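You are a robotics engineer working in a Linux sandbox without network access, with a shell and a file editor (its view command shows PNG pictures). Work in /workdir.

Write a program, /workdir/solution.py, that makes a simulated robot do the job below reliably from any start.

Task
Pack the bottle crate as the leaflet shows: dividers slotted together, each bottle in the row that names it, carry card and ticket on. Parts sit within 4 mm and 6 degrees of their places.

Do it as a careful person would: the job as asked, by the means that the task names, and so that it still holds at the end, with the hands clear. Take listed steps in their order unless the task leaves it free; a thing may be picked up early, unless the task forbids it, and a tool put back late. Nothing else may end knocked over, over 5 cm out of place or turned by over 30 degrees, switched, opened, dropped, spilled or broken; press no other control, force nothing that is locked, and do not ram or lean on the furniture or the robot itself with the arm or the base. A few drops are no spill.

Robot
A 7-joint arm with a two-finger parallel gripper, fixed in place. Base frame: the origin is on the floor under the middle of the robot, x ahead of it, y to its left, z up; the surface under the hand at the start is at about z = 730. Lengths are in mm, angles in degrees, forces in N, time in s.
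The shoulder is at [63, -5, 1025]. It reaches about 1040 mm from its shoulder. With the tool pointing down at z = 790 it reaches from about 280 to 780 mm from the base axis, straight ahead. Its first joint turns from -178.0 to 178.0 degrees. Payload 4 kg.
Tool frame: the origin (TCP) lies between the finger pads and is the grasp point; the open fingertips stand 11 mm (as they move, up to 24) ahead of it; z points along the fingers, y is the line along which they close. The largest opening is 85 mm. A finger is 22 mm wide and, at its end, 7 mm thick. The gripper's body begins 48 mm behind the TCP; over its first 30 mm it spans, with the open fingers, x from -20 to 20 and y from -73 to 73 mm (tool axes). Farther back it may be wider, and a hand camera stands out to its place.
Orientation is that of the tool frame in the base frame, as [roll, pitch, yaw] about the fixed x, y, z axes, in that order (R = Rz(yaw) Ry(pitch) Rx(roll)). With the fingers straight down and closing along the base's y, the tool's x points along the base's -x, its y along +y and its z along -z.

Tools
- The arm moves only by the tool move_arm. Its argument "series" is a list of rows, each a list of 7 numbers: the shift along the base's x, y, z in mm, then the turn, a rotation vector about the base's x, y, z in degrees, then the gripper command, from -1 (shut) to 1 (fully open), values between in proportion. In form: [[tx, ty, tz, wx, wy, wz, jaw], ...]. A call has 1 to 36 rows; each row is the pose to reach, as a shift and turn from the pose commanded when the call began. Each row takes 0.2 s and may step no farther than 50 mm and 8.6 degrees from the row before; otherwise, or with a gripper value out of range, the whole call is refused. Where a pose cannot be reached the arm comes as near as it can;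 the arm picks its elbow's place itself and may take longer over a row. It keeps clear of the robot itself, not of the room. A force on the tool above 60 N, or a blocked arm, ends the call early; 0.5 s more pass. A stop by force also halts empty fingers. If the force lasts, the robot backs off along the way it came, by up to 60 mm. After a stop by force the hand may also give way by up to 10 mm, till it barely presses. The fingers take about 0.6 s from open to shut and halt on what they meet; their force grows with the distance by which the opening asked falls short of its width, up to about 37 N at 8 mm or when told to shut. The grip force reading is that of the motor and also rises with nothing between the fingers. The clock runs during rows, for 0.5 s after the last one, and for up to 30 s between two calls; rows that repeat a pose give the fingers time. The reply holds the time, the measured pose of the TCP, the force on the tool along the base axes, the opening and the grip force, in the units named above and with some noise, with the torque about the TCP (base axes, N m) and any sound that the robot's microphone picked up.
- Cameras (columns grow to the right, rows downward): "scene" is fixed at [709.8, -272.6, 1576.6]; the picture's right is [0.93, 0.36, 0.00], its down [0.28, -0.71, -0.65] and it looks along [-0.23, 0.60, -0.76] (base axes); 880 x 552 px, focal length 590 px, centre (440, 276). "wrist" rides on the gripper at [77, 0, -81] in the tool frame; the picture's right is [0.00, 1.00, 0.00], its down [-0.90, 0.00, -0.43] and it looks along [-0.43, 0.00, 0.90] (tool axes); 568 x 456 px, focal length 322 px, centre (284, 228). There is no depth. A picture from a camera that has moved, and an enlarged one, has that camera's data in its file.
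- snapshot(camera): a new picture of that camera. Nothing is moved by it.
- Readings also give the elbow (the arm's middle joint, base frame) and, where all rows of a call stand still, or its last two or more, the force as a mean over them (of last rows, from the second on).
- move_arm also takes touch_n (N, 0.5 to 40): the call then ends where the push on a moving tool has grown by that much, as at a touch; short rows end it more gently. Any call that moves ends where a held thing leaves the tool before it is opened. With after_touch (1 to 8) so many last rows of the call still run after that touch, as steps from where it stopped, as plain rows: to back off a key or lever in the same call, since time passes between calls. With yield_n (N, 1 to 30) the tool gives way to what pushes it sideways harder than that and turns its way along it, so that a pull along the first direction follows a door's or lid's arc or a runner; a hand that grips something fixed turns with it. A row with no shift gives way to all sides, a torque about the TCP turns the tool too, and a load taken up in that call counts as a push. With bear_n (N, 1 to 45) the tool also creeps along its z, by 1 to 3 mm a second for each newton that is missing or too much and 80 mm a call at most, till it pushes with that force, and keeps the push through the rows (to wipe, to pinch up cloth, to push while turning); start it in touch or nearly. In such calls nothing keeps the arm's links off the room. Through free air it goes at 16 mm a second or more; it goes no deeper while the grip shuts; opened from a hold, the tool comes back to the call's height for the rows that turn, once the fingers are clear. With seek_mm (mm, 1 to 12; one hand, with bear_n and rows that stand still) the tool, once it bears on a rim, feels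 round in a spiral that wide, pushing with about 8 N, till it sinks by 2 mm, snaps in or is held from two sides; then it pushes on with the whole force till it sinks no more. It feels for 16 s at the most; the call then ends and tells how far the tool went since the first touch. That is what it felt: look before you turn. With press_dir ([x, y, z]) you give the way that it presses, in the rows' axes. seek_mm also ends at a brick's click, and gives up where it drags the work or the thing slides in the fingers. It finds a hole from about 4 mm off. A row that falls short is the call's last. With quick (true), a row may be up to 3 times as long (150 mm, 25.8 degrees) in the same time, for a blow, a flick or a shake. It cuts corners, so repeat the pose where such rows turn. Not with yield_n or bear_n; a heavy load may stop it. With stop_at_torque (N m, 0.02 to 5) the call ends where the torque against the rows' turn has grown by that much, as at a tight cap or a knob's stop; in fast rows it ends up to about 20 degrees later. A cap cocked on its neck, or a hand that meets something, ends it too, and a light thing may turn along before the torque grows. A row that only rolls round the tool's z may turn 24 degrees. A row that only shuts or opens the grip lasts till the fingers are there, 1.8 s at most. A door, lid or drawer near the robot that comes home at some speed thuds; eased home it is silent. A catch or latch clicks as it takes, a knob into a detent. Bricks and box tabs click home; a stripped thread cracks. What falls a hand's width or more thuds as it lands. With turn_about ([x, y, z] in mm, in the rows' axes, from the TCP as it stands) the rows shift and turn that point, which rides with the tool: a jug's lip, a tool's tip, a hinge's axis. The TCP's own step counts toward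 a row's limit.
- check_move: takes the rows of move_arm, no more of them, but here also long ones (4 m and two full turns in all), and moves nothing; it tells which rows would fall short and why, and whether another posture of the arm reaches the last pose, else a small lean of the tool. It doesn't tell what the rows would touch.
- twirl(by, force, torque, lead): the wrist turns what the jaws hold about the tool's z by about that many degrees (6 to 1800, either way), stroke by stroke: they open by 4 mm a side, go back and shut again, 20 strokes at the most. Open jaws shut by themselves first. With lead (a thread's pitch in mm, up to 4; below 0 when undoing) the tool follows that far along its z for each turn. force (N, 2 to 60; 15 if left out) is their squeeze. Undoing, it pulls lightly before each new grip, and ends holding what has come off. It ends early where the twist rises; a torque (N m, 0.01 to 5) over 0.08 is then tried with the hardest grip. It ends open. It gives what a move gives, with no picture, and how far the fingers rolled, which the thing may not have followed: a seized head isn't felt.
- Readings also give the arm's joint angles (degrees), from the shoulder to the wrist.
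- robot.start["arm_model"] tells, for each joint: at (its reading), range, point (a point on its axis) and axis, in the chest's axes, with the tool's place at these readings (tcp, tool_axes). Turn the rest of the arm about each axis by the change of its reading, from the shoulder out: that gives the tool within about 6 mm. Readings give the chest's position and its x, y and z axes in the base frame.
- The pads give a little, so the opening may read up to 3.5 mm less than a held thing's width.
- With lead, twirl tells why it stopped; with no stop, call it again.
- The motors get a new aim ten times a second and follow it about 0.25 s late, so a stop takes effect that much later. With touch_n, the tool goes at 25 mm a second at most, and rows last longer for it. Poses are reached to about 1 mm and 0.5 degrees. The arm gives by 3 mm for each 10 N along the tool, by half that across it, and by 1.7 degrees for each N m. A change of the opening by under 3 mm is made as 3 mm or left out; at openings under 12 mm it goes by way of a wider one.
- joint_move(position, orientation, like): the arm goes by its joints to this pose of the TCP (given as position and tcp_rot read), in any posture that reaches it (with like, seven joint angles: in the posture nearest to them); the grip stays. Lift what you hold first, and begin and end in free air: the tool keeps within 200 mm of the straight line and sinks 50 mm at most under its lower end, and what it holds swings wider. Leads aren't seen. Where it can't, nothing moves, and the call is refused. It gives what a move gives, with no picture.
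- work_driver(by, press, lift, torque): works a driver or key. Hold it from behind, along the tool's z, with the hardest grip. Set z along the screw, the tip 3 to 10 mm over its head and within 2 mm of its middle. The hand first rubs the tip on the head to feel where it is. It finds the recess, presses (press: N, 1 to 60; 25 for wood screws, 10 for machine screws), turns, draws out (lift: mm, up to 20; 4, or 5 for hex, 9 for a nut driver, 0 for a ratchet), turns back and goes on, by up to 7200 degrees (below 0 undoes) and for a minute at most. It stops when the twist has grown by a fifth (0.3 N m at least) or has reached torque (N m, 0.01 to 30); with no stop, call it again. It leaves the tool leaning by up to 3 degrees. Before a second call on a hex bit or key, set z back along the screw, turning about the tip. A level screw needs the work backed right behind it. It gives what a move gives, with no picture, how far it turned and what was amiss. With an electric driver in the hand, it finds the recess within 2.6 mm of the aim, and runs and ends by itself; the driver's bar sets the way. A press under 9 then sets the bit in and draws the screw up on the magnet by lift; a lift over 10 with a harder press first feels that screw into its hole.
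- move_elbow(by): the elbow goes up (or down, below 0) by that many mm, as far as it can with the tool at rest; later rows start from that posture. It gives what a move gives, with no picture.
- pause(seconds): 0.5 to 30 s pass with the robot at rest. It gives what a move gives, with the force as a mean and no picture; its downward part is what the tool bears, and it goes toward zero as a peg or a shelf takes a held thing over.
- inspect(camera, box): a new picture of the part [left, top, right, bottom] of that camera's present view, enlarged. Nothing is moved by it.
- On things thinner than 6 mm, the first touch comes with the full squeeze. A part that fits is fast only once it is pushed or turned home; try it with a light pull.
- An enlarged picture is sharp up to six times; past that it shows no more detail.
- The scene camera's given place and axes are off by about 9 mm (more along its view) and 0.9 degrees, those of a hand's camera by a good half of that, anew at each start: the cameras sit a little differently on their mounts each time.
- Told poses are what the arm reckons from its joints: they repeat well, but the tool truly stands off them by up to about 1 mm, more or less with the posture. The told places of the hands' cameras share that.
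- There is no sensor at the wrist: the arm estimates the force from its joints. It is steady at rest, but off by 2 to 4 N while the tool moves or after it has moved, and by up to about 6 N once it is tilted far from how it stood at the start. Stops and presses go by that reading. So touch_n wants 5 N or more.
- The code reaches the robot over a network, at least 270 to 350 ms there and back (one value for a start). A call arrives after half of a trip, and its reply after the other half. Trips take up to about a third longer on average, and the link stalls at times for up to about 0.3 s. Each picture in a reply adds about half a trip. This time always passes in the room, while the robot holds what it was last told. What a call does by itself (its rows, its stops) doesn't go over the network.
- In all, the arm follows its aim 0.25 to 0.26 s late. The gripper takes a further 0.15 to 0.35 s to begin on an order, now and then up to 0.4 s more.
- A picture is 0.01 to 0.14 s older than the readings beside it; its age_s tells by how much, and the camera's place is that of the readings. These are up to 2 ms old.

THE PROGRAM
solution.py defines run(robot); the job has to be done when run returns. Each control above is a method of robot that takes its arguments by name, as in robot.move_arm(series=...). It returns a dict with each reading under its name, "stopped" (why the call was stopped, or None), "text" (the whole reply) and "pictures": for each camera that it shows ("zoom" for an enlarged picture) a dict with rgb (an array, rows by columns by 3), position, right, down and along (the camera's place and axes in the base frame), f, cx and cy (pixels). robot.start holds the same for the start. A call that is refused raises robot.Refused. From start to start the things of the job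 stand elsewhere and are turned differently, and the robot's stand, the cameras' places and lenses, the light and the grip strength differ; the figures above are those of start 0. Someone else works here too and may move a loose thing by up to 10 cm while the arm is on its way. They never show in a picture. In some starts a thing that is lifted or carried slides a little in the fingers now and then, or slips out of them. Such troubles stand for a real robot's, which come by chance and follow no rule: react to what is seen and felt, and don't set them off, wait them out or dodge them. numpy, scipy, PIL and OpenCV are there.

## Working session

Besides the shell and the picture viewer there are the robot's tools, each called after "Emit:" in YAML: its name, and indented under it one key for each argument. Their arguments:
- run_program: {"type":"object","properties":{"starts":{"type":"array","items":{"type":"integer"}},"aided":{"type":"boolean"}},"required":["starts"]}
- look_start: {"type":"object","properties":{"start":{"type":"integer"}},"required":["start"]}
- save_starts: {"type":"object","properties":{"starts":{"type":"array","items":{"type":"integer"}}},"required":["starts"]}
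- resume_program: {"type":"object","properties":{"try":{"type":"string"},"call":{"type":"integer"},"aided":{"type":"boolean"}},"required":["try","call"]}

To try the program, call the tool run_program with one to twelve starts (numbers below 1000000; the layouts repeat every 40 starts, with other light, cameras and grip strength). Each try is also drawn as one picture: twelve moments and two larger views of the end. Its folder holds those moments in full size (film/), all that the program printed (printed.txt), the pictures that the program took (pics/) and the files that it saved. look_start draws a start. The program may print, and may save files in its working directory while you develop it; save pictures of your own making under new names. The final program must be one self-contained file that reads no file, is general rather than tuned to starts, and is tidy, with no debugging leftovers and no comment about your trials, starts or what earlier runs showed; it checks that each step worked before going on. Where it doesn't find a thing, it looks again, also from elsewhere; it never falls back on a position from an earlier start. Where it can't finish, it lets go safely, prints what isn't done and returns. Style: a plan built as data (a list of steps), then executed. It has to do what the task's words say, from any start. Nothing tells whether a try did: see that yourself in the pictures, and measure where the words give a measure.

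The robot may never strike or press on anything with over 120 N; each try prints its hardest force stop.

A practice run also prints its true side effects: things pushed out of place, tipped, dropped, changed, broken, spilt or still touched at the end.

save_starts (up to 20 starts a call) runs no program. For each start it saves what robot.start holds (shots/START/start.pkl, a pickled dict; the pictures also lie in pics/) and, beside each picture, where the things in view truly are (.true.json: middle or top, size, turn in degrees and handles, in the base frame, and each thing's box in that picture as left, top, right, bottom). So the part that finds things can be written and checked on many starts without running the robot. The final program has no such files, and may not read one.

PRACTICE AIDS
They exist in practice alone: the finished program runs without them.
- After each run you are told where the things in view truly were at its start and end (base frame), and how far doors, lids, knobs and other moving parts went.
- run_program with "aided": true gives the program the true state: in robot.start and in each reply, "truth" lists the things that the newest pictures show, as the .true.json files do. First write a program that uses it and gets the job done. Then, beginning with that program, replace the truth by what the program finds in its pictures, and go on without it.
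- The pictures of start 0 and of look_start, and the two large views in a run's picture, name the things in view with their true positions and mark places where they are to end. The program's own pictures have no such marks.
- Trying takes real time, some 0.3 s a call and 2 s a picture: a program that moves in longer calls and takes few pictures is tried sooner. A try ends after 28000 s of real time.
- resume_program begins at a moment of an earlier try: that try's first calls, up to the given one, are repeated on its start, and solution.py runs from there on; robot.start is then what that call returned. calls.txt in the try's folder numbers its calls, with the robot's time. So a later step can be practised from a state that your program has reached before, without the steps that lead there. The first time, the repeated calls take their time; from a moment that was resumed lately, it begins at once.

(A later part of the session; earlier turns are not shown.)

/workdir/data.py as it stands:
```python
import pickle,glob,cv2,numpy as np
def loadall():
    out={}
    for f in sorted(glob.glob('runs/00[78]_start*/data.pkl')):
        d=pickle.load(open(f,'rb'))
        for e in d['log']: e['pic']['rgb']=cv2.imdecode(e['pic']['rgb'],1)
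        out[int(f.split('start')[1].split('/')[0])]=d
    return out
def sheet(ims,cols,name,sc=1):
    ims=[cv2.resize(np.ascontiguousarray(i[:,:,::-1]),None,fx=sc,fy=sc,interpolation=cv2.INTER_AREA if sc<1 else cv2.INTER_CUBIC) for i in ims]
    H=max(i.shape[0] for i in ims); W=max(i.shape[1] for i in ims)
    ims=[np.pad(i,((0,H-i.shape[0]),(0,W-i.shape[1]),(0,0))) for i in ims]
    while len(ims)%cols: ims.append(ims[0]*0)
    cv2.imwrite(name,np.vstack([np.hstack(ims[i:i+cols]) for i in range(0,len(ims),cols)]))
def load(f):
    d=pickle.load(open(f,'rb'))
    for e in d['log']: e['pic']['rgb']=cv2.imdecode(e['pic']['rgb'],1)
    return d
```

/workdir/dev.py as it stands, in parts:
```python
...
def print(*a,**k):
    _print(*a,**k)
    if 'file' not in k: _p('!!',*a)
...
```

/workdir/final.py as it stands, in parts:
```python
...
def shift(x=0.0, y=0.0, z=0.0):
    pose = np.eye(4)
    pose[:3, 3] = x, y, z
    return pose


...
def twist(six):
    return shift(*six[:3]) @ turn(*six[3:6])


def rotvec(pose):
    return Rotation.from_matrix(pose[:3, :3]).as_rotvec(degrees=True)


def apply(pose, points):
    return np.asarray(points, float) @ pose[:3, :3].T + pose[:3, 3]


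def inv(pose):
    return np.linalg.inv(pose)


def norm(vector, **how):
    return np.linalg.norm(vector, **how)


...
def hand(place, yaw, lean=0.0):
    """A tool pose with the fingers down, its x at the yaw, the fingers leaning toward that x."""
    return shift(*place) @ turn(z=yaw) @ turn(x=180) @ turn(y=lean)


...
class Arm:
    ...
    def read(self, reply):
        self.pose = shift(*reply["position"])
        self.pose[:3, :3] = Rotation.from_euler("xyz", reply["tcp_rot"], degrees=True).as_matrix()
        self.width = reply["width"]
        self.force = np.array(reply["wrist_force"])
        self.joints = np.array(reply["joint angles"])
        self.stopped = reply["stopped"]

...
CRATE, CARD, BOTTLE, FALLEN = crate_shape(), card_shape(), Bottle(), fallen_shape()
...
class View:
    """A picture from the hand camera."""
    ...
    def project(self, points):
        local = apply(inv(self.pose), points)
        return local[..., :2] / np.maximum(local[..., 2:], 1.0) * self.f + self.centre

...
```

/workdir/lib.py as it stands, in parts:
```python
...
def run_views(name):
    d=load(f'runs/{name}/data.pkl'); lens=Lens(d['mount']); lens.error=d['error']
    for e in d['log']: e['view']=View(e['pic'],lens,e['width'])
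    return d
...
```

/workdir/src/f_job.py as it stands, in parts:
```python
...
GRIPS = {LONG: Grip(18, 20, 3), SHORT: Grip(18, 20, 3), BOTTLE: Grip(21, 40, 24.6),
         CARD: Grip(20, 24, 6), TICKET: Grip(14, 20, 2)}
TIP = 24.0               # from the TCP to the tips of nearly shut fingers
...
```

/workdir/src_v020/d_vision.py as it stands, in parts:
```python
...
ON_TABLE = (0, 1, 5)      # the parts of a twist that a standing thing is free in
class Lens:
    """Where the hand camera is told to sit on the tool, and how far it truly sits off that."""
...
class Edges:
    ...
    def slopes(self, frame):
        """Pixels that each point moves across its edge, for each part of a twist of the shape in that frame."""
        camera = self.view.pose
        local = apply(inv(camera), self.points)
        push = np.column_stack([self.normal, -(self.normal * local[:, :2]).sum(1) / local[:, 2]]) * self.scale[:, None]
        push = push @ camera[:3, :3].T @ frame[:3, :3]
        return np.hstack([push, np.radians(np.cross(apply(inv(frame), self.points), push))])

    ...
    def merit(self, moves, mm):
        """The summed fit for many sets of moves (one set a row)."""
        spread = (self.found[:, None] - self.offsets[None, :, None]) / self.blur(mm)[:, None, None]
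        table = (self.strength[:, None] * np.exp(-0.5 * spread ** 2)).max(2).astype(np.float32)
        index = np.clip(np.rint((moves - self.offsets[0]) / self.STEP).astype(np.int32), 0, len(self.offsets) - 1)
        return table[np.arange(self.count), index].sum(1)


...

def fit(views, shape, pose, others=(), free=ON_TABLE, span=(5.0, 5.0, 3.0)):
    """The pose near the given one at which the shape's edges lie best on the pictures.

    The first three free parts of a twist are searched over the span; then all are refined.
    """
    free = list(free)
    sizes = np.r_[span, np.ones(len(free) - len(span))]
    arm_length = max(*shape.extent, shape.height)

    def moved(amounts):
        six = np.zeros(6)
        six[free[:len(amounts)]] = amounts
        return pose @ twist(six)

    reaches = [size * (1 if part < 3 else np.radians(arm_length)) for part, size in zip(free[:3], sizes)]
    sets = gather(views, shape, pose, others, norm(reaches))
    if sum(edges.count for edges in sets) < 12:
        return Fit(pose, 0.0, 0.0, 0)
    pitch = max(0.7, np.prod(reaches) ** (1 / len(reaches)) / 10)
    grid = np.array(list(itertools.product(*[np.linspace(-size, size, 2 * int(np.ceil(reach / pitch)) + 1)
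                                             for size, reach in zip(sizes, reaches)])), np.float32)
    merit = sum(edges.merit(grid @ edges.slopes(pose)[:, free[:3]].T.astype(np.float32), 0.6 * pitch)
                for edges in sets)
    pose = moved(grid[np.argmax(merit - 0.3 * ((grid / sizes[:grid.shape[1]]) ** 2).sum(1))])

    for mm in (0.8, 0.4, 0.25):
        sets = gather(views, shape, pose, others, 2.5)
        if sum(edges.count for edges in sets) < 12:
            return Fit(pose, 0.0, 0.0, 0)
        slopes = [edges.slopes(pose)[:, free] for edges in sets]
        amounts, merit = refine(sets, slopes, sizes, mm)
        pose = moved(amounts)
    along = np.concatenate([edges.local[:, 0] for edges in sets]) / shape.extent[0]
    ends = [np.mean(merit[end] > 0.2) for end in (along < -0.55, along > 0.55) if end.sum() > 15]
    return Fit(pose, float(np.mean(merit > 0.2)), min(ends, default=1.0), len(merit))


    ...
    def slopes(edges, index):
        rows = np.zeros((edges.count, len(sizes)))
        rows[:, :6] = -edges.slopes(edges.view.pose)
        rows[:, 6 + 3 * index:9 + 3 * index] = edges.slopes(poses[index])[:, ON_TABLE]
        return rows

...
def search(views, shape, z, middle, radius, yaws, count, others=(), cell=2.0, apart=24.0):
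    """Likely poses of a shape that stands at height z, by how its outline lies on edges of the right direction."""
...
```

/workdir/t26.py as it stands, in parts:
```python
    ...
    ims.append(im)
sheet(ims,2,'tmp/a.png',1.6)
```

```bash
cd /workdir && cat > t27.py <<'E'
from lib import *
import sys
ims=[]
for s,pt in ((45,None),(59,None),(51,None),(52,None),(55,None),(56,None),(58,None),(42,None)):
    d=run_views(f'025_start{s}')
    # first survey after the last test drop
    import re
    calls=[int(l[1:].split()[0]) for l in open(f'runs/025_start{s}/log.txt') if 'stop: TEST DROP' in l]
    L=[e for e in d['log'] if e['call']>calls[-1] and e['call']<calls[-1]+26]
    odd={}
    for e in L:
        for t in e['truth'] or []:
            if 'small' in t['name'] and (t['tilt']>3): odd[t['name']+str(np.round(t['centre'],-1))]=t
    print(s,calls,[(t['name'][6:],t['centre'],t['tilt']) for t in odd.values()])
    c=np.array(list(odd.values())[0]['centre']) if odd else d['crate'][:3,3]+[0,0,60]
    e=min(L,key=lambda e:norm(e['view'].project(c[None])[0]-[284,150]))
    u=e['view'].project(c[None])[0].astype(int); im=np.pad(e['view'].rgb,((120,120),(120,120),(0,0)))[u[1]:u[1]+240,u[0]:u[0]+240].copy()
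    cv2.putText(im,str(s),(4,16),0,.6,(255,255,0),2); ims.append(im)
cv2.imwrite('tmp/a.png',np.vstack([np.hstack(ims[:4]),np.hstack(ims[4:])])[...,::-1])
E
python t27.py
```

```text
45 [252, 338] [('date syrup bottle', [328.0, 318.0, 754.0], 98)]
59 [240] [('vinegar bottle', [640.0, 274.0, 792.0], 36)]
51 [183] []
52 [183] [('vinegar bottle', [474.0, 328.0, 848.0], 40)]
55 [157] [('olive oil bottle', [425.0, 63.0, 849.0], 39)]
56 [135] [('olive oil bottle', [333.0, 328.0, 820.0], 100)]
58 [247] [('date syrup bottle', [477.0, 377.0, 825.0], 85)]
42 [139, 192] []
```

View /workdir/tmp/a.png

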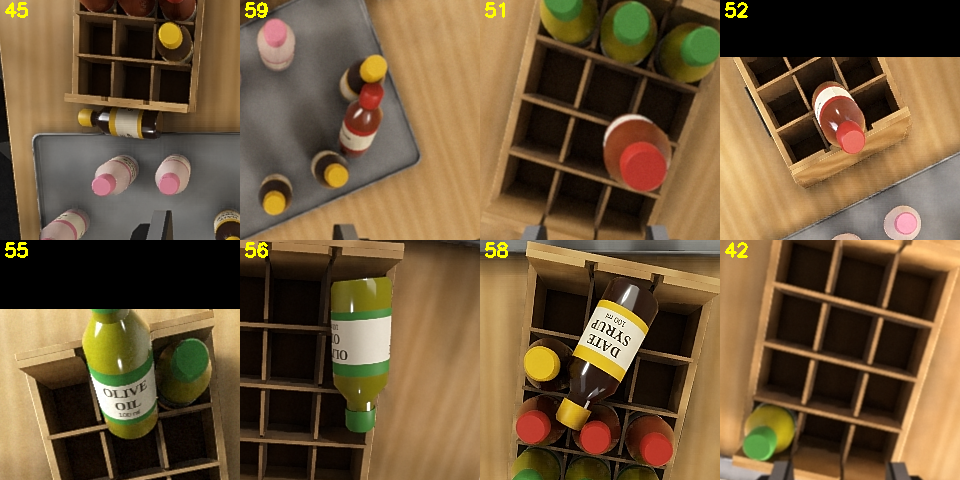

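```bash
cd /workdir && awk -F'[][ ]' '$2>=240 && $2<=312' runs/025_start42/log.txt | cut -c1-190; cat t24.py
```

```text
[241 541s]    picked [ 16.  46. -26.  51.  19.  87.  -7.] 24.5
[243 545s]    see_hold bottle sup 0.84 e 0.93 n 91 d [-0.4 -0.1 -4.8] [-0. -0.  0.] truth[-0.5  0.4 -0.2] yaw 78.0 tilt 0
[243 545s]    check_crate crate sup 0.85 e 0.73 n 208 d [0.7 0.1 0. ] [0. 0. 0.] truth[-0.9  0.2  0. ] yaw -0.3 tilt 0
[246 555s]    feel short 1.3 [ 0.2 -1.9  1.6] 24.5
[248 559s]    let go [ 31.  36. -52. 102.  33.  59.  35.]
[249 559s]    check_crate crate sup 0.87 e 0.85 n 239 d [-0.3  0.1  0. ] [0. 0. 0.] truth[-0.6  0.2  0. ] yaw -0.3 tilt 0
[249 559s]    shown_in_place bottle sup 0.86 e 1.00 n 56 d [0.7 0.6 0. ] [0. 0. 0.] truth[0.  0.1 0. ] yaw 78.7 tilt 0
[249 559s] vinegar lean 0 strain 0 joints [ 31.  36. -52. 102.  33.  59.  35.]
[251 563s]    take bottle sup 0.88 e 0.83 n 91 d [ 0.7 -0.   0. ] [0. 0. 0.] truth[-0.3  0.2  0. ] yaw -75.0 tilt 0
[253 565s]    take bottle sup 0.84 e 0.90 n 91 d [-0.4 -0.4  0. ] [0. 0. 0.] truth[0.  0.6 0. ] yaw -75.0 tilt 0
[254 569s]    feel short 0.0 [-0.2 -0.4 -0.2] 40.0
[256 571s]    see_hold bottle sup 0.92 e 0.93 n 91 d [-0.4 -0.2  0.8] [ 0. -0. -0.] truth[-0.6  0.2 -1.3] yaw -75.3 tilt 0
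[258 576s]    picked [ -8.  16. -30. 100.   9.  66.   6.] 24.8
[260 580s]    see_hold bottle sup 0.78 e 0.93 n 91 d [0.4 0.6 0.2] [-0. -0.  0.] truth[-1.3 -0.  -1.1] yaw -75.3 tilt 0
[260 580s]    check_crate crate sup 0.81 e 0.70 n 295 d [-0.1 -0.6  0. ] [0.  0.  0.1] truth[-0.5  0.7  0. ] yaw -0.4 tilt 0
[262 588s]    stop: stopped in row 16: the force on the tool changed by as much as was asked; the commanded po [ 0.1 -1.1 -0.3] 24.5
[262 588s]    feel short 7.3 [ 0.1 -1.1 -0.3] 24.5
[264 592s]    let go [ 28.  44. -48.  86.  35.  66.  48.]
[267 597s]    feel short 2.9 [-0.4 -1.1  6.1] 0.0
[269 598s]    check_crate crate sup 0.88 e 0.85 n 198 d [0.  0.3 0. ] [ 0.   0.  -0.2] truth[-0.5  0.4  0. ] yaw -0.2 tilt 0
[269 598s]    shown_in_place bottle sup 0.64 e 1.00 n 55 d [-2.8 -0.2  0. ] [0. 0. 0.] truth[ 2.9 -0.6  0. ] yaw -77.2 tilt 0
[269 598s] vinegar lean 0 strain 0 joints [ 28.  44. -48.  86.  34.  66.  48.]
[272 606s]    take bottle sup 0.82 e 0.71 n 80 d [ 2.9 -0.6  0. ] [0. 0. 0.] truth[-0.2 -0.7  0. ] yaw 87.8 tilt 0
[274 608s]    take bottle sup 0.82 e 0.74 n 78 d [ 0.3 -0.1  0. ] [0. 0. 0.] truth[-0.5 -0.7  0. ] yaw 87.8 tilt 0
[275 611s]    feel short -0.1 [-0.2 -0.3  1.1] 40.0
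[277 613s]    see_hold bottle sup 0.68 e 0.50 n 91 d [4.7 0.3 5.7] [-0. -0.  0.] truth[-4.7 -0.4 -5.9] yaw 87.9 tilt 0
[279 618s]    picked [ 50.  30.  -7.  77.   3.  74. -92.] 24.8
[281 619s]    see_hold bottle sup 0.93 e 1.00 n 91 d [-4.7 -0.6 -4.9] [-0. -0.  0.] truth[-0.6  0.6 -1.3] yaw 87.7 tilt 0
[281 619s]    check_crate crate sup 0.84 e 0.78 n 399 d [-0.1 -0.2  0. ] [0.  0.  0.2] truth[-0.4  0.6  0. ] yaw -0.3 tilt 0
[284 627s]    stop: stopped in row 10: the force on the tool changed by as much as was asked; the commanded po [ 0.6 -0.6 -2.3] 24.8
[284 627s]    feel short 62.5 [ 0.6 -0.6 -2.3] 24.8
[287 630s]    see_hold bottle sup 0.79 e 0.87 n 85 d [ 3.4 -1.   6.1] [ 0. -0. -0.] truth[-2.7  0.4 -7.9] yaw 87.7 tilt 2
[287 630s]    check_crate crate sup 0.77 e 0.76 n 437 d [ 0.2 -0.1  0. ] [0. 0. 0.] truth[-0.6  0.7  0. ] yaw -0.3 tilt 0
[289 637s]    stop: stopped in row 10: the force on the tool changed by as much as was asked; the commanded po [ 0.3 -0.6 -1.9] 24.8
[289 637s]    feel short 67.6 [ 0.3 -0.6 -1.9] 24.8
[292 640s]    see_hold bottle sup 0.66 e 0.67 n 85 d [ 2.4 -1.2  4. ] [-0.  0.  0.] truth[ -3.7   0.4 -12.7] yaw 86.7 tilt 5
[292 640s]    check_crate crate sup 0.78 e 0.82 n 427 d [-0.4  0.1  0. ] [ 0.  0. -0.] truth[-0.3  0.6  0. ] yaw -0.3 tilt 0
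[294 646s]    stop: stopped in row 9: the force on the tool changed by as much as was asked; the commanded pos [-0.3  0.3 -3.2] 24.8
[294 646s]    feel short 70.8 [-0.3  0.3 -3.2] 24.8
[297 649s]    see_hold bottle sup 0.61 e 0.53 n 85 d [ 0.4 -1.  -3.2] [-0.  0.  0.] truth[-2.2 -0.3 -9.6] yaw 86.6 tilt 7
[297 649s]    check_crate crate sup 0.74 e 0.79 n 376 d [0.4 0.1 0. ] [ 0.   0.  -0.1] truth[-0.6  0.5  0. ] yaw -0.2 tilt 0
[300 656s]    stop: stopped in row 10: the force on the tool changed by as much as was asked; the commanded po [ 0.8 -0.7 -2.6] 24.8
[300 656s]    feel short 66.3 [ 0.8 -0.7 -2.6] 24.8
[303 659s]    see_hold bottle sup 0.55 e 0.47 n 91 d [ 0.7 -0.5  0.5] [ 0. -0. -0.] truth[ -0.1  -1.  -11. ] yaw 85.6 tilt 10
[303 659s]    check_crate crate sup 0.69 e 0.73 n 396 d [-0.3  0.1  0. ] [0. 0. 0.] truth[-0.3  0.4  0. ] yaw -0.3 tilt 0
[305 665s]    stop: stopped in row 10: the force on the tool changed by as much as was asked; the commanded po [-2.1  0.2 -0.6] 24.8
[305 665s]    feel short 66.3 [-2.1  0.2 -0.6] 24.8
[308 668s]    see_hold bottle sup 0.59 e 0.47 n 91 d [ 1.4 -0.5  1.2] [-0.  0. -0.] truth[ -0.1  -0.2 -11.6] yaw 85.6 tilt 11
[308 668s]    check_crate crate sup 0.72 e 0.78 n 394 d [-0.1 -0.1  0. ] [ 0.  0. -0.] truth[-0.2  0.5  0. ] yaw -0.3 tilt 0
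[310 674s]    stop: stopped in row 10: the force on the tool changed by as much as was asked; the commanded po [ 0.7 -0.3 -0.6] 24.8
[310 674s]    feel short 66.3 [ 0.7 -0.3 -0.6] 24.8
[310 674s] !! vinegar: it does not go in
from lib import *
import pickle,sys,re
rng=np.random.default_rng(int(sys.argv[1]))
class R: pass
runs=sorted(glob.glob('runs/019*')+glob.glob('runs/020*'))
N=int(sys.argv[2]); res=[]
cache={}
for it in range(N):
    r=runs[rng.integers(len(runs))]
    if r not in cache:
        d=pickle.load(open(r+'/data.pkl','rb'))
        cache[r]=(d['start'],d['crate'],things_of(d['truth']))
    st,crate,things=cache[r]
    s=Packer.__new__(Packer); rb=R(); rb.start=st; s.arm=Arm(rb); s.held=None
    line=[l for l in open(r+'/log.txt') if '] stock' in l][0]
    B=[Thing(BOTTLE,shift(int(x),int(y),734),[k for k in TINTS if k[:4]==n[:4]][0]) for n,x,y in re.findall(r'(olive|vineg|date |rose )\((-?\d+),(-?\d+)\)',line)]
    B.sort(key=lambda t:(list(TINTS).index(t.name),s.arm.polar(t.pose)[0]))
    k=rng.integers(len(B)); s.spots=[b.pose for b in B]+[t.pose for t in things if t.shape in DIVIDERS]
    s.done=make_plan(dict(zip(TINTS,ROWS)))[:5+k]; s.crate=Thing(filled_crate(s.done),crate,'crate')
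    s.loose=B[k+1:]+[t for t in things if t.shape in (CARD,TICKET)]
    rel=s.relief()
    for _ in range(500):
        u=rng.random()*0.6; c=B[k].pose[:3,3]*(1-u)+crate[:3,3]*u+rng.normal(0,45,3)
        p=standing(c[0],c[1],734,rng.random()*360)@LYING
        if rel.clearance(apply(p,points_in(BOTTLE.boxes,8)))>0 and s.arm.polar(p)[0]>260: break
    else: continue
    known=Thing(BOTTLE,p,'x'); t=time.time(); o='none'
    s.loose.append(known)
    for n in range(6):
        w=s.choose_righting(known,known)
        if w: break
        cap=p@shift(z=120); bs=[b for b in s.loose if b.shape is BOTTLE and b is not known and gap(b.pose,cap)<190]
        sp=[x for x in s.free_spots() if gap(x,cap)>200]
        if not bs or not sp: break
        b=min(bs,key=lambda b:gap(b.pose,cap)); s.loose=[x for x in s.loose if x is not b]+[b._replace(pose=min(sp,key=lambda x:abs(s.arm.polar(x)[0]-500)))]
    cp=apply(inv(crate),apply(p,[[0,0,0],[0,0,106]]))[:,:2]
    res.append((w is not None,n,180-tilt_of(w[0]) if w else 0))
    if not w: print(r[5:],k,n,len(bs),len(sp),cp.round().tolist())
res=np.array(res); print([float(np.mean((res[:,0]>0)&(res[:,1]<=n)).round(2)) for n in range(6)],Counter(res[:,2].round().tolist()))
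```

```bash
cd /workdir && python ev.py 019 020 | cut -c1-200; grep -hE 'feel short ([3-9][0-9]|1[0-9][0-9])\.' runs/019*/log.txt runs/020*/log.txt | wc -l; grep -E 'feel short ([2-9][0-9]|1[0-9][0-9])\.' runs/019*/log.txt runs/020*/log.txt | cut -c1-90 | head -40
```

```text
019_start0 15 worst b11:2.1,0.5,0 b01:1.6,-1.0,0 S+1:0.9,1.5,0 b02:1.1,1.0,0 tilt 0 yaw 1.0 rows True card [[1.0, 0.9]]
019_start11 15 worst L+1:-1.0,-1.1,0 S+1:-0.6,-1.3,0 card:-0.8,-0.9,0 S+0:-0.8,-0.9,0 tilt 0 yaw 1.0 rows True card [[-0.8, -0.9]]
019_start12 15 worst S+1:-1.2,2.0,0 S+0:-0.7,2.0,0 b12:1.0,1.8,0 b02:0.0,1.8,0 tilt 0 yaw 0.0 rows True card [[-0.7, 0.5]]
019_start13 15 worst b12:-2.1,0.3,0 b01:-0.6,1.4,0 ticket:-1.3,0.5,0 b00:0.1,1.4,0 tilt 0 yaw 1.0 rows True card [[-1.0, 0.9]]
019_start15 15 worst b01:1.1,0.6,0 S+1:-1.0,0.7,0 b20:-1.2,0.1,0 S-1:-0.7,0.8,0 tilt 0 yaw 0.0 rows True card [[-0.5, -0.3], [-0.4, 0.7]]
019_start16 12 worst b01:2.2,-1.4,0 b12:2.0,0.4,0 b02:1.6,-1.0,0 b20:1.4,-1.0,0 tilt 0 yaw 1.0 rows True card []
019_start18 15 worst ticket:-1.4,-0.3,0 b21:1.0,-1.0,0 b01:0.7,-1.1,0 b11:0.1,-1.2,0 tilt 0 yaw 1.0 rows True card [[-0.1, 0.6]]
019_start19 15 worst b11:1.1,-1.3,0 b02:1.0,1.2,0 b01:-0.6,-1.2,0 b10:1.2,0.4,0 tilt 0 yaw 1.0 rows True card [[-0.4, 0.6]]
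019_start2 14 worst b11:-1.5,-1.7,0 S-1:-1.3,-1.8,0 b20:-2.0,-0.6,0 b21:-1.9,-0.3,0 tilt 0 yaw 0.0 rows True card [[-1.8, -0.3]]
019_start5 15 worst b01:0.8,-2.2,0 b00:0.5,-1.8,0 b10:-0.5,-1.6,0 b02:-0.4,-1.4,0 tilt 0 yaw 0.0 rows True card [[0.3, -0.8]]
020_start41 15 worst b20:0.5,-2.1,0 b00:0.8,-1.4,0 b12:-0.5,-1.1,0 L+1:0.0,-1.1,0 tilt 0 yaw 0.0 rows True card [[0.0, -0.2]]
020_start42 5 worst S+1:3.5,0.3,125 L-1:-1.0,-0.8,0 S-1:-0.7,-1.0,0 L+1:-0.4,-0.3,0 tilt 2 yaw 0.0 rows True card []
020_start43 15 worst S+1:1.3,1.2,0 b12:0.5,1.3,0 L-1:1.0,0.8,0 ticket:-0.8,0.9,0 tilt 0 yaw 0.0 rows True card [[0.9, -0.0]]
020_start44 15 worst b12:0.7,1.8,0 b20:-0.2,-1.6,0 ticket:-1.3,-0.5,0 S+1:-0.8,-1.0,0 tilt 0 yaw 0.0 rows True card [[-0.7, 0.6]]
020_start46 15 worst b10:1.3,-1.2,0 b01:1.6,0.6,0 b00:1.1,1.0,0 card:1.1,0.5,0 tilt 0 yaw 0.0 rows True card [[1.1, 0.5]]
020_start47 15 worst b11:-1.0,1.6,0 S+1:0.0,-1.4,0 b02:1.0,0.6,0 b01:1.0,0.6,0 tilt 0 yaw 0.0 rows True card [[0.0, -0.4]]
020_start48 15 worst b00:2.6,0.2,0 b11:1.5,-0.9,0 b12:1.4,0.2,0 b21:1.1,0.8,0 tilt 0 yaw 0.0 rows True card [[-0.3, 0.1]]
020_start49 15 worst b21:1.1,-1.5,-0 b12:0.1,-1.6,-0 b20:0.7,-1.4,-0 b00:0.8,-0.9,-0 tilt 0 yaw 1.0 rows True card [[0.6, -0.8]]
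020_start50 15 worst b12:1.2,-0.3,0 b21:0.2,1.2,0 b00:0.7,-0.9,0 b01:-1.0,-0.6,0 tilt 0 yaw 0.0 rows True card [[0.4, 0.6]]
020_start53 15 worst b11:-2.9,0.6,0 S-1:-2.0,-0.4,0 S+1:-1.9,-0.3,0 card:-1.8,0.4,0 tilt 0 yaw 0.0 rows True card [[-1.8, 0.4]]
020_start54 15 worst card:-2.1,1.0,0 S+1:-1.6,-0.7,0 b20:-1.3,-0.7,0 b01:-0.6,-1.2,0 tilt 0 yaw 1.0 rows True card [[-1.1, 0.9], [-2.1, 1.0]]
020_start57 15 worst b12:-2.6,-0.0,0 b20:0.0,1.7,0 b21:-1.0,1.3,0 b01:-1.0,1.2,0 tilt 0 yaw 1.0 rows True card [[-1.4, -0.2], [-1.0, 2.8], [-2.0, 2.9], [-1.4, -0.2]]
2
runs/020_start42/log.txt:[147 329s]    feel short 48.3 [-0.2 -0.8  0.3] 2.9
runs/020_start42/log.txt:[150 341s]    feel short 35.9 [ 0.1 -0.7 -1.2] 2.9
```

```bash
cd /workdir && cp -r src src_v025 && python - <<'E'
import re
p='src/d_vision.py'; s=open(p).read()
s=s.replace('''def fit(views, shape, pose, others=(), free=ON_TABLE, span=(5.0, 5.0, 3.0)):
    """The pose near the given one at which the shape's edges lie best on the pictures.

    The first three free parts of a twist are searched over the span; then all are refined.
    """
    free = list(free)
''','''def fit(views, shape, pose, others=(), free=ON_TABLE, span=(5.0, 5.0, 3.0), pivot=0.0):
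    """The pose near the given one at which the shape's edges lie best on the pictures.

    The first three free parts of a twist, which turns about the point at the pivot's height,
    are searched over the span; then all are refined.
    """
    free, about = list(free), shift(z=pivot)
''')
s=s.replace("return pose @ twist(six)\n","return pose @ about @ twist(six) @ inv(about)\n")
s=s.replace("edges.merit(grid @ edges.slopes(pose)[:, free[:3]]","edges.merit(grid @ edges.slopes(pose @ about)[:, free[:3]]")
s=s.replace("slopes = [edges.slopes(pose)[:, free] for edges in sets]","slopes = [edges.slopes(pose @ about)[:, free] for edges in sets]")
open(p,'w').write(s)
E
cat > t28.py <<'E'
from lib import *
import sys,re,pickle
out=[]
for r in sorted(glob.glob('runs/019*')+glob.glob('runs/020*')+glob.glob('runs/025*')):
    d=load(r+'/data.pkl'); lens=Lens(d['mount']); lens.error=d['error']
    lean=None; want={}
    for l in open(r+'/log.txt'):
        m=re.search(r'\] (.*) lean (-?\d+) strain',l)
        if m: name,lean=m.group(1),int(m.group(2))
        if 'see_hold' in l: want[int(l[1:].split()[0])]=(name,lean)
    for e in d['log']:
        if e['call'] in want:
            name,lean=want[e['call']]
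            out.append(dict(run=r[5:],e=e,lens=lens,name=name,lean=lean,crate=d['crate']))
print(len(out),Counter(o['e']['tag'] for o in out))
pickle.dump([{**o,'lens':(o['lens'].mount,o['lens'].error)} for o in out],open('tmp/holds.pkl','wb'))
E
python t28.py; sed -n 1,30p data.py
```

```text
736 Counter({'start/line_up': 393, 'start/take': 275, 'start/take/pick_up': 64, 'start/stand_up/take/pick_up': 2, 'start/stand_up/set_down': 2})
import pickle,glob,cv2,numpy as np
def loadall():
    out={}
    for f in sorted(glob.glob('runs/00[78]_start*/data.pkl')):
        d=pickle.load(open(f,'rb'))
        for e in d['log']: e['pic']['rgb']=cv2.imdecode(e['pic']['rgb'],1)
        out[int(f.split('start')[1].split('/')[0])]=d
    return out
def sheet(ims,cols,name,sc=1):
    ims=[cv2.resize(np.ascontiguousarray(i[:,:,::-1]),None,fx=sc,fy=sc,interpolation=cv2.INTER_AREA if sc<1 else cv2.INTER_CUBIC) for i in ims]
    H=max(i.shape[0] for i in ims); W=max(i.shape[1] for i in ims)
    ims=[np.pad(i,((0,H-i.shape[0]),(0,W-i.shape[1]),(0,0))) for i in ims]
    while len(ims)%cols: ims.append(ims[0]*0)
    cv2.imwrite(name,np.vstack([np.hstack(ims[i:i+cols]) for i in range(0,len(ims),cols)]))
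def load(f):
    d=pickle.load(open(f,'rb'))
    for e in d['log']: e['pic']['rgb']=cv2.imdecode(e['pic']['rgb'],1)
    return d
```

```bash
cd /workdir && cat > t29.py <<'E'
from lib import *
import pickle,sys
H=pickle.load(open('tmp/holds.pkl','rb'))
rows=[]
for o in H:
    card=o['name']=='carry card'
    if card!=(sys.argv[1]=='card'): continue
    shape=CARD if card else BOTTLE
    lens=Lens(o['lens'][0]); lens.error=o['lens'][1]; e=o['e']; v=View(e['pic'],lens,e['width'])
    grasp=hand((0,0,shape.height-GRIPS[shape].depth),0,o['lean'])@shift(z=-TIP)
    nom=v.tool@inv(grasp); mid=31 if card else 58
    T=[t for t in e['truth'] or [] if ('card' if card else 'small') in t['name']]
    if not T: continue
    t=min(T,key=lambda t:norm(apply(nom,[0,0,mid])-t['centre'])); tr=apply(inv(nom),t['centre'])-[0,0,mid]
    if norm(tr)>25: continue
    piv=shape.height-GRIPS[shape].depth/2
    t0=time.time()
    A=fit([v],shape,nom,free=(0,2,4,1),span=(5.,16.,8.),pivot=piv); dt=time.time()-t0
    B=fit([v],shape,nom,free=(0,2,1),span=(1.,2.,1.))
    C=fit([v],shape,nom,free=(0,2,1),span=(6.,16.,1.))
    f=lambda F:np.r_[F.support,(apply(inv(nom)@F.pose,[0,0,mid])-[0,0,mid]-tr)[[0,2]],rotvec(inv(nom)@F.pose)[1]]
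    rows.append(np.r_['line_up' in e['tag'],tr[[0,2]],t['tilt'],f(A),f(B),f(C)])
    r=rows[-1]
    if abs(r[5])>2 or abs(r[6])>4 or abs(abs(r[7])-r[3])>2 or r[3]>1 or abs(r[2])>4 or abs(r[1])>2: print(o['run'],e['call'],e['tag'][6:12],o['lean'],'tr',r[1:4].round(1),'A',r[4:8].round(2),'B',r[8:12].round(2),'C',r[12:].round(2))
R=np.array(rows); print(len(R),dt)
for k in (0,1):
    Q=R[(R[:,0]==k)&(R[:,3]<1)&(abs(R[:,2])<4)]; print('lineup' if k else 'take',len(Q)); print(Q[:,1:].mean(0)); print(Q[:,1:].std(0)); print(np.abs(Q[:,1:]).max(0)); print(Q[:,[4,8,12]].min(0))
E
python t29.py bottle | cut -c1-200 | tail -70
```

```text
020_start50 196 line_u 0 tr [2.  0.2 0. ] A [ 0.89 -0.31  0.86 -0.06] B [ 0.9  -0.28  0.93 -0.  ] C [ 0.9  -0.29  0.91 -0.  ]
020_start53 180 take 0 tr [2.1 0.8 0. ] A [ 0.98 -0.61  0.05 -0.56] B [ 0.97 -0.43  0.73 -0.  ] C [ 0.98 -0.41  0.76 -0.  ]
020_start53 184 line_u 0 tr [-0.4  0.3  0. ] A [ 0.95  2.07  0.97 -0.56] B [ 0.93  2.36  1.88 -0.  ] C [ 0.93  2.38  1.91 -0.  ]
020_start53 200 line_u 0 tr [-0.9  1.   0. ] A [ 0.96  2.12  0.65 -0.52] B [ 0.93  2.38  1.47 -0.  ] C [ 0.92  2.43  1.51 -0.  ]
020_start53 228 take 0 tr [2.6 1.  0. ] A [ 0.96 -1.18  0.07 -0.08] B [ 0.96 -1.15  0.19 -0.  ] C [ 0.96 -1.15  0.19 -0.  ]
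020_start53 232 line_u 0 tr [2.7 0.7 0. ] A [ 0.99 -1.31  0.1  -0.25] B [ 0.99 -1.23  0.39 -0.  ] C [ 0.99 -1.23  0.39 -0.  ]
020_start53 244 take 0 tr [2.  0.4 0. ] A [ 1.   -0.39  0.15 -0.11] B [ 1.   -0.36  0.28  0.  ] C [ 1.   -0.36  0.28  0.  ]
020_start53 248 line_u 0 tr [ 2.7 -0.3  0. ] A [ 0.99 -0.93  0.81 -0.24] B [ 0.98 -0.85  1.09 -0.  ] C [ 0.98 -0.84  1.13 -0.  ]
020_start53 260 take 5 tr [2.4 1.2 0. ] A [ 0.95 -0.93 -0.18 -0.33] B [ 0.94 -0.84  0.24  0.  ] C [ 0.95 -0.84  0.24  0.  ]
020_start53 264 line_u 5 tr [2.5 1.1 0. ] A [ 0.92 -1.03 -0.13 -0.46] B [ 0.94 -0.91  0.43  0.  ] C [ 0.94 -0.91  0.42  0.  ]
020_start53 276 take 0 tr [2.  0.5 0. ] A [ 0.97 -1.07  0.26 -0.33] B [ 0.97 -1.03  0.59 -0.  ] C [ 0.97 -1.02  0.6  -0.  ]
020_start53 280 line_u 0 tr [2.1 0.4 0. ] A [ 0.93 -1.13  0.48 -0.28] B [ 0.9  -1.06  0.81  0.  ] C [ 0.92 -1.07  0.79  0.  ]
020_start53 296 line_u 0 tr [2.1 1.6 0. ] A [ 0.97 -0.93 -0.63 -1.47] B [ 0.95 -1.26  0.17  0.  ] C [ 0.93 -1.26  0.19  0.  ]
020_start54 138 line_u 0 tr [0.3 0.1 0. ] A [0.87 1.67 5.06 0.68] B [ 1.    0.09  0.85 -0.  ] C [ 1.    0.09  0.86 -0.  ]
020_start54 170 line_u 0 tr [ 0.1 -0.3  0. ] A [0.91 2.28 4.57 0.62] B [ 0.88  0.94  0.86 -0.  ] C [ 0.87  0.94  0.88 -0.  ]
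020_start57 249 take 0 tr [2.7 0.6 0. ] A [ 1.   -1.78 -0.35 -0.35] B [ 1.   -1.66  0.08  0.  ] C [ 1.   -1.66  0.08  0.  ]
020_start57 299 take 0 tr [2.2 0.6 0. ] A [ 0.99 -1.49 -0.61 -0.52] B [ 0.98 -1.37  0.01 -0.  ] C [ 0.98 -1.37  0.01 -0.  ]
020_start57 303 line_u 0 tr [2.1 0.6 0. ] A [ 0.99 -1.25 -0.53 -0.59] B [ 0.98 -1.14  0.18  0.  ] C [ 0.98 -1.14  0.17  0.  ]
025_start42 277 take/p 0 tr [0.7 0.8 0. ] A [ 0.71  4.38  0.87 -4.84] B [ 0.7   0.35  0.49 -0.  ] C [ 0.67  4.96  4.89 -0.  ]
025_start42 287 line_u 0 tr [ 1.7 -0.   2. ] A [ 0.87  0.11 -0.48 -2.73] B [ 0.68  0.7   2.45 -0.  ] C [ 0.8   2.68  6.92 -0.  ]
025_start42 292 line_u 0 tr [3.2 0.2 5. ] A [ 0.88  0.87  0.42 -4.95] B [ 0.64 -3.83 -0.64  0.  ] C [0.63 1.41 4.41 0.  ]
025_start42 297 line_u 0 tr [5. 1. 7.] A [ 0.81  1.35  0.81 -7.27] B [ 0.59 -4.83 -0.13  0.  ] C [0.67 1.68 6.05 0.  ]
025_start42 303 line_u 0 tr [ 7.4  1.2 10. ] A [ 0.79  0.62  1.36 -9.22] B [ 0.49 -8.2  -1.19 -0.  ] C [ 0.48 -8.23 -1.22 -0.  ]
025_start42 308 line_u 0 tr [ 8.   1.3 11. ] A [  0.82   0.86   1.42 -10.41] B [ 0.49 -9.02 -1.38 -0.  ] C [ 0.51 -3.97  3.94 -0.  ]
025_start42 349 line_u 15 tr [-5.1  0.6  6. ] A [ 0.92  0.62 -2.    4.77] B [ 0.66  3.32 -4.89  0.  ] C [ 0.65  2.87 -6.18  0.  ]
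025_start42 354 line_u 15 tr [-4.5  0.3  5. ] A [ 0.89  0.05 -1.79  4.76] B [ 0.67  2.27 -6.03  0.  ] C [ 0.78  1.53 -7.16  0.  ]
025_start42 358 line_u 15 tr [-4.7  0.4  5. ] A [ 0.87  0.29 -1.68  4.79] B [ 0.68  2.46 -6.18 -0.  ] C [ 0.76  1.83 -7.34 -0.  ]
025_start42 362 line_u 15 tr [-5.  1.  6.] A [ 0.92  0.49 -2.2   4.89] B [ 0.67  3.26 -5.17  0.  ] C [ 0.64  2.67 -6.7   0.  ]
025_start42 367 line_u 15 tr [-4.9  0.6  6. ] A [ 0.89  0.16 -1.89  5.2 ] B [ 0.68  2.39 -6.79  0.  ] C [ 0.69  2.38 -6.82  0.  ]
025_start42 372 line_u 15 tr [-5.2  0.2  6. ] A [ 0.91 -0.12 -2.27  5.66] B [ 0.65  2.55 -6.97  0.  ] C [ 0.63  1.52 -8.77  0.  ]
025_start42 433 line_u 15 tr [-0.3 -3.7  2. ] A [ 0.8   1.11 -2.39  0.26] B [ 0.83  1.07 -2.9  -0.  ] C [ 0.81  0.63 -4.21 -0.  ]
025_start42 438 line_u 15 tr [-0.7 -2.6  2. ] A [ 0.77  0.92 -3.14  1.09] B [ 0.66  0.66 -1.61  0.  ] C [ 0.78  0.06 -7.23  0.  ]
025_start42 476 take/p 0 tr [-2.   0.7  0. ] A [ 0.89  0.93 -1.19 -0.51] B [ 0.9   1.19 -0.34  0.  ] C [ 0.89  1.15 -0.43  0.  ]
025_start42 496 line_u 5 tr [-1.  -3.8  1. ] A [ 0.81  3.22 -0.87 -4.79] B [ 0.76  2.71  7.05 -0.  ] C [ 0.74  3.09  8.87 -0.  ]
025_start45 182 take/p 0 tr [2.2 0.1 0. ] A [ 0.98 -0.7   0.25 -0.25] B [ 0.98 -0.58  0.64 -0.  ] C [ 0.98 -0.61  0.61 -0.  ]
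025_start45 215 take/p 15 tr [2.1 1.1 0. ] A [ 1.   -0.93 -1.46 -0.15] B [ 0.99 -0.96 -1.28  0.  ] C [ 0.99 -0.96 -1.29  0.  ]
025_start45 219 line_u 15 tr [0.4 0.2 0. ] A [ 0.92  2.08 -1.81 -1.96] B [0.91 0.96 0.18 0.  ] C [0.91 0.93 0.02 0.  ]
025_start45 231 take/p 0 tr [2.2 1.2 0. ] A [ 1.   -0.42 -0.29 -0.08] B [ 1.   -0.39 -0.2   0.  ] C [ 1.   -0.39 -0.19  0.  ]
025_start45 247 take/p 0 tr [2.  0.6 0. ] A [ 0.95 -0.75  0.34 -0.09] B [ 0.95 -0.71  0.47  0.  ] C [ 0.95 -0.69  0.49  0.  ]
025_start51 136 line_u 5 tr [-2.1  1.   1. ] A [ 0.91  1.21 -0.65 -0.57] B [ 0.93  1.44  0.2  -0.  ] C [ 0.94  1.43  0.19 -0.  ]
025_start51 164 take/p 5 tr [-2.6  1.   0. ] A [ 0.98  1.22 -1.82 -0.49] B [ 0.96  1.39 -1.11  0.  ] C [ 0.96  1.39 -1.12  0.  ]
025_start51 168 line_u 5 tr [-2.4  0.3  0. ] A [ 0.95  1.15 -0.78 -0.55] B [ 0.91  1.36  0.03 -0.  ] C [ 0.91  1.36  0.03 -0.  ]
025_start51 180 take/p 0 tr [-2.   1.4  0. ] A [ 0.92  1.44  0.18 -0.16] B [0.92 1.51 0.39 0.  ] C [0.92 1.5  0.38 0.  ]
025_start51 215 take/p 0 tr [-2.   0.9  0. ] A [ 0.94  0.68 -1.09 -0.25] B [ 0.93  0.77 -0.77  0.  ] C [ 0.92  0.76 -0.79  0.  ]
025_start51 224 line_u 0 tr [4.9 0.3 8. ] A [ 0.94  0.27  1.64 -7.92] B [ 0.65 -6.16  0.75  0.  ] C [0.57 0.95 7.25 0.  ]
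025_start51 229 line_u 0 tr [ 6.   1.4 10. ] A [ 0.95  0.22  0.85 -9.41] B [ 0.52 -6.02  1.01 -0.  ] C [ 0.63 -0.5   5.92 -0.  ]
025_start51 234 line_u 0 tr [ 6.9  1.8 11. ] A [  0.92   0.61   0.81 -11.09] B [ 0.48 -4.98 -0.44 -0.  ] C [ 0.65 -0.72  6.19 -0.  ]
025_start51 239 line_u 0 tr [ 9.8  2.1 14. ] A [ 0.61 -0.44  5.64 -4.76] B [ 0.36 -7.44  0.01  0.  ] C [  0.53 -13.74  -3.47   0.  ]
025_start51 244 line_u 0 tr [11.8  2.9 17. ] A [ 0.62 -0.53  5.62 -6.45] B [  0.5  -14.66  -2.97  -0.  ] C [ 0.49 -6.26  4.56 -0.  ]
025_start51 285 line_u 15 tr [-3.1  0.9  0. ] A [ 0.88  2.   -0.99 -0.39] B [ 0.86  1.88 -0.64 -0.  ] C [ 0.86  1.85 -0.69 -0.  ]
025_start51 306 line_u 15 tr [-2.3  0.4  0. ] A [ 0.91  1.98 -0.34 -0.78] B [0.93 1.94 0.68 0.  ] C [0.92 1.88 0.6  0.  ]
025_start55 197 line_u 0 tr [2.  0.3 0. ] A [ 0.98 -0.45 -0.94 -1.03] B [ 1.   -0.06  0.37 -0.  ] C [ 1.   -0.06  0.38 -0.  ]
025_start55 201 line_u 0 tr [ 2.1 -0.7  0. ] A [ 0.98 -0.49  0.14 -0.97] B [ 1.   -0.14  1.36  0.  ] C [ 1.   -0.14  1.37  0.  ]
025_start55 205 line_u 0 tr [5.4 0.2 5. ] A [ 0.97  0.13  0.49 -5.79] B [ 0.69 -4.88 -0.37 -0.  ] C [ 0.74  0.73  5.14 -0.  ]
025_start59 156 line_u 0 tr [-0.1  0.3  0. ] A [0.88 1.54 6.43 0.88] B [ 0.82 -0.49  0.68  0.  ] C [ 0.82 -0.5   0.63  0.  ]
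025_start59 189 take/p 0 tr [-2.3  1.2  0. ] A [ 0.98  1.49 -0.8  -0.46] B [ 0.99  1.66 -0.19 -0.  ] C [ 0.99  1.66 -0.19 -0.  ]
025_start59 205 take/p 0 tr [-2.2  1.6  1. ] A [0.88 1.22 0.38 0.09] B [0.88 1.19 0.25 0.  ] C [0.89 1.19 0.24 0.  ]
025_start59 221 take/p 0 tr [-2.2  1.4  0. ] A [ 0.96  1.06 -0.9  -0.48] B [ 0.95  1.2  -0.29 -0.  ] C [ 0.95  1.2  -0.3  -0.  ]
025_start59 237 take/p 5 tr [-2.3  1.4  0. ] A [ 0.93  1.19 -1.38 -0.45] B [ 0.93  1.39 -0.72  0.  ] C [ 0.94  1.39 -0.73  0.  ]
494 0.027075767517089844
take 221
[-0.01  0.58  0.    0.95  0.29 -0.39 -0.22  0.95  0.34 -0.12  0.    0.95  0.36 -0.1   0.  ]
[1.22 0.58 0.   0.04 0.71 0.82 0.41 0.04 0.65 0.73 0.   0.04 0.72 0.81 0.  ]
[2.73 3.   0.   1.   4.38 3.32 4.84 1.   1.86 2.15 0.   1.   4.96 4.89 0.  ]
[0.71 0.7  0.67]
lineup 208
[-0.03  0.15  0.    0.94  0.47 -0.17 -0.45  0.93  0.52  0.33 -0.    0.93  0.54  0.34 -0.  ]
[1.02 0.7  0.   0.05 0.71 1.12 0.53 0.05 0.65 0.68 0.   0.05 0.68 0.79 0.  ]
[3.11 3.45 0.   1.   2.28 6.43 2.24 1.   2.38 1.88 0.   1.   2.43 3.35 0.  ]
[0.8  0.76 0.76]
```

```bash
cd /workdir && sed -i 's/^    if abs(r\[5\])>2 .*print/    if abs(r[2])>2.5 or r[4]>r[8]+0.07: print/' t29.py && cat >> t29.py <<'E'
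Q=R[(R[:,3]<1)&(abs(R[:,2])<2.5)]; bx=Q[:,9]+Q[:,1]; bz=Q[:,10]+Q[:,2]
print('B-nominal x',bx.mean(),bx.std(),np.sort(abs(bx))[-8:],'z',bz.mean(),bz.std(),np.sort(abs(bz))[-8:])
E
python t29.py bottle | grep -v '^025_start\(42\|51\)' | cut -c1-200 | tail -40; python t29.py card | cut -c1-200 | tail -30
```

```text
019_start0 216 line_u 25 tr [-1.1  0.1  1. ] A [ 0.97  0.21  0.54 -0.3 ] B [ 0.9   0.15  1.17 -0.  ] C [ 0.9   0.15  1.14 -0.  ]
019_start0 248 line_u 15 tr [-1.   0.7  0. ] A [ 0.89  0.9  -1.76 -0.63] B [ 0.8  0.8 -1.  -0. ] C [ 0.84  0.78 -1.03 -0.  ]
019_start11 136 line_u 5 tr [0.5 0.2 0. ] A [ 0.94  0.21 -0.51 -0.89] B [ 0.79  0.69  1.04 -0.  ] C [ 0.79  0.69  1.04 -0.  ]
019_start11 152 line_u 0 tr [-0.5 -0.1  0. ] A [ 0.87  0.61  0.1  -0.57] B [0.79 0.95 1.06 0.  ] C [0.82 1.9  3.35 0.  ]
019_start12 285 line_u 5 tr [-1.2  0.3  0. ] A [ 0.93  0.18 -1.49 -1.  ] B [ 0.86 -0.05 -0.76 -0.  ] C [ 0.84 -0.06 -0.79 -0.  ]
019_start18 255 line_u 0 tr [-0.2 -0.2  0. ] A [ 0.96  0.1  -1.2  -1.32] B [ 0.84 -0.24 -0.44 -0.  ] C [ 0.82 -0.26 -0.48 -0.  ]
019_start18 271 line_u 10 tr [-0.   1.4  0. ] A [ 0.98  0.3  -2.03 -0.8 ] B [ 0.87  0.09 -1.25 -0.  ] C [ 0.87  0.08 -1.27 -0.  ]
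019_start2 248 line_u 0 tr [1.4 1.6 0. ] A [ 0.99  0.75 -0.75 -1.83] B [0.89 0.63 0.82 0.  ] C [0.88 0.62 0.79 0.  ]
019_start5 136 line_u 0 tr [ 0.3 -4.8  0. ] A [0.98 0.05 0.59 0.14] B [ 0.98  0.04  0.48 -0.  ] C [ 0.99 -0.    0.42 -0.  ]
019_start5 201 line_u 0 tr [ 0.  -2.8  0. ] A [1.   0.55 0.6  0.08] B [ 1.    0.52  0.5  -0.  ] C [ 1.    0.51  0.49 -0.  ]
020_start43 140 line_u 0 tr [  0.3 -14.2   1. ] A [ 0.99  1.13 -0.78 -0.35] B [ 0.62  1.93 10.96  0.  ] C [ 0.99  1.24 -0.27  0.  ]
020_start43 173 line_u 0 tr [-0.4 -5.2  0. ] A [ 0.98  0.47  0.11 -0.41] B [ 0.98  0.6   0.65 -0.  ] C [ 0.98  0.6   0.66 -0.  ]
020_start48 248 line_u 0 tr [0.9 0.3 0. ] A [ 0.93 -0.14 -1.45 -1.61] B [ 0.84 -0.57 -0.45 -0.  ] C [ 0.84 -0.6  -0.51 -0.  ]
025_start55 205 line_u 0 tr [5.4 0.2 5. ] A [ 0.97  0.13  0.49 -5.79] B [ 0.69 -4.88 -0.37 -0.  ] C [ 0.74  0.73  5.14 -0.  ]
494 0.038925886154174805
take 221
[-0.01  0.58  0.    0.95  0.29 -0.39 -0.22  0.95  0.34 -0.12  0.    0.95  0.36 -0.1   0.  ]
[1.22 0.58 0.   0.04 0.71 0.82 0.41 0.04 0.65 0.73 0.   0.04 0.72 0.81 0.  ]
[2.73 3.   0.   1.   4.38 3.32 4.84 1.   1.86 2.15 0.   1.   4.96 4.89 0.  ]
[0.71 0.7  0.67]
lineup 208
[-0.03  0.15  0.    0.94  0.47 -0.17 -0.45  0.93  0.52  0.33 -0.    0.93  0.54  0.34 -0.  ]
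[1.02 0.7  0.   0.05 0.71 1.12 0.53 0.05 0.65 0.68 0.   0.05 0.68 0.79 0.  ]
[3.11 3.45 0.   1.   2.28 6.43 2.24 1.   2.38 1.88 0.   1.   2.43 3.35 0.  ]
[0.8  0.76 0.76]
B-nominal x 0.4140010120609781 0.792529998471111 [1.88 1.93 1.95 1.96 1.97 2.   2.49 2.71] z 0.5117957716244251 0.7445956815551635 [2.02 2.1  2.15 2.15 2.39 2.46 2.48 2.51]
42 0.04288053512573242
take 21
[ 0.21 -0.05  0.    0.99  0.    0.18  0.03  0.99 -0.01  0.17 -0.    0.99 -0.01  0.17 -0.  ]
[1.02 0.34 0.   0.03 0.65 0.27 0.12 0.03 0.66 0.28 0.   0.03 0.66 0.28 0.  ]
[2.02 0.78 0.   1.   1.09 0.81 0.27 1.   1.22 0.8  0.   1.   1.22 0.8  0.  ]
[0.85 0.85 0.85]
lineup 20
[-0.   -0.03  0.    0.96  0.21  0.29  0.13  0.96  0.14  0.26 -0.    0.96  0.14  0.26 -0.  ]
[1.06 0.56 0.   0.02 0.57 0.36 0.19 0.02 0.55 0.37 0.   0.02 0.55 0.37 0.  ]
[2.02 1.34 0.   1.   1.35 0.95 0.41 1.   1.33 1.01 0.   1.   1.33 1.01 0.  ]
[0.92 0.92 0.92]
B-nominal x 0.16605763646705687 0.7234837095657615 [0.91 0.94 1.   1.03 1.23 1.37 1.95 1.97] z 0.1743273816465925 0.5136815235418261 [0.63 0.71 0.79 0.83 0.89 0.94 1.49 1.66]
```

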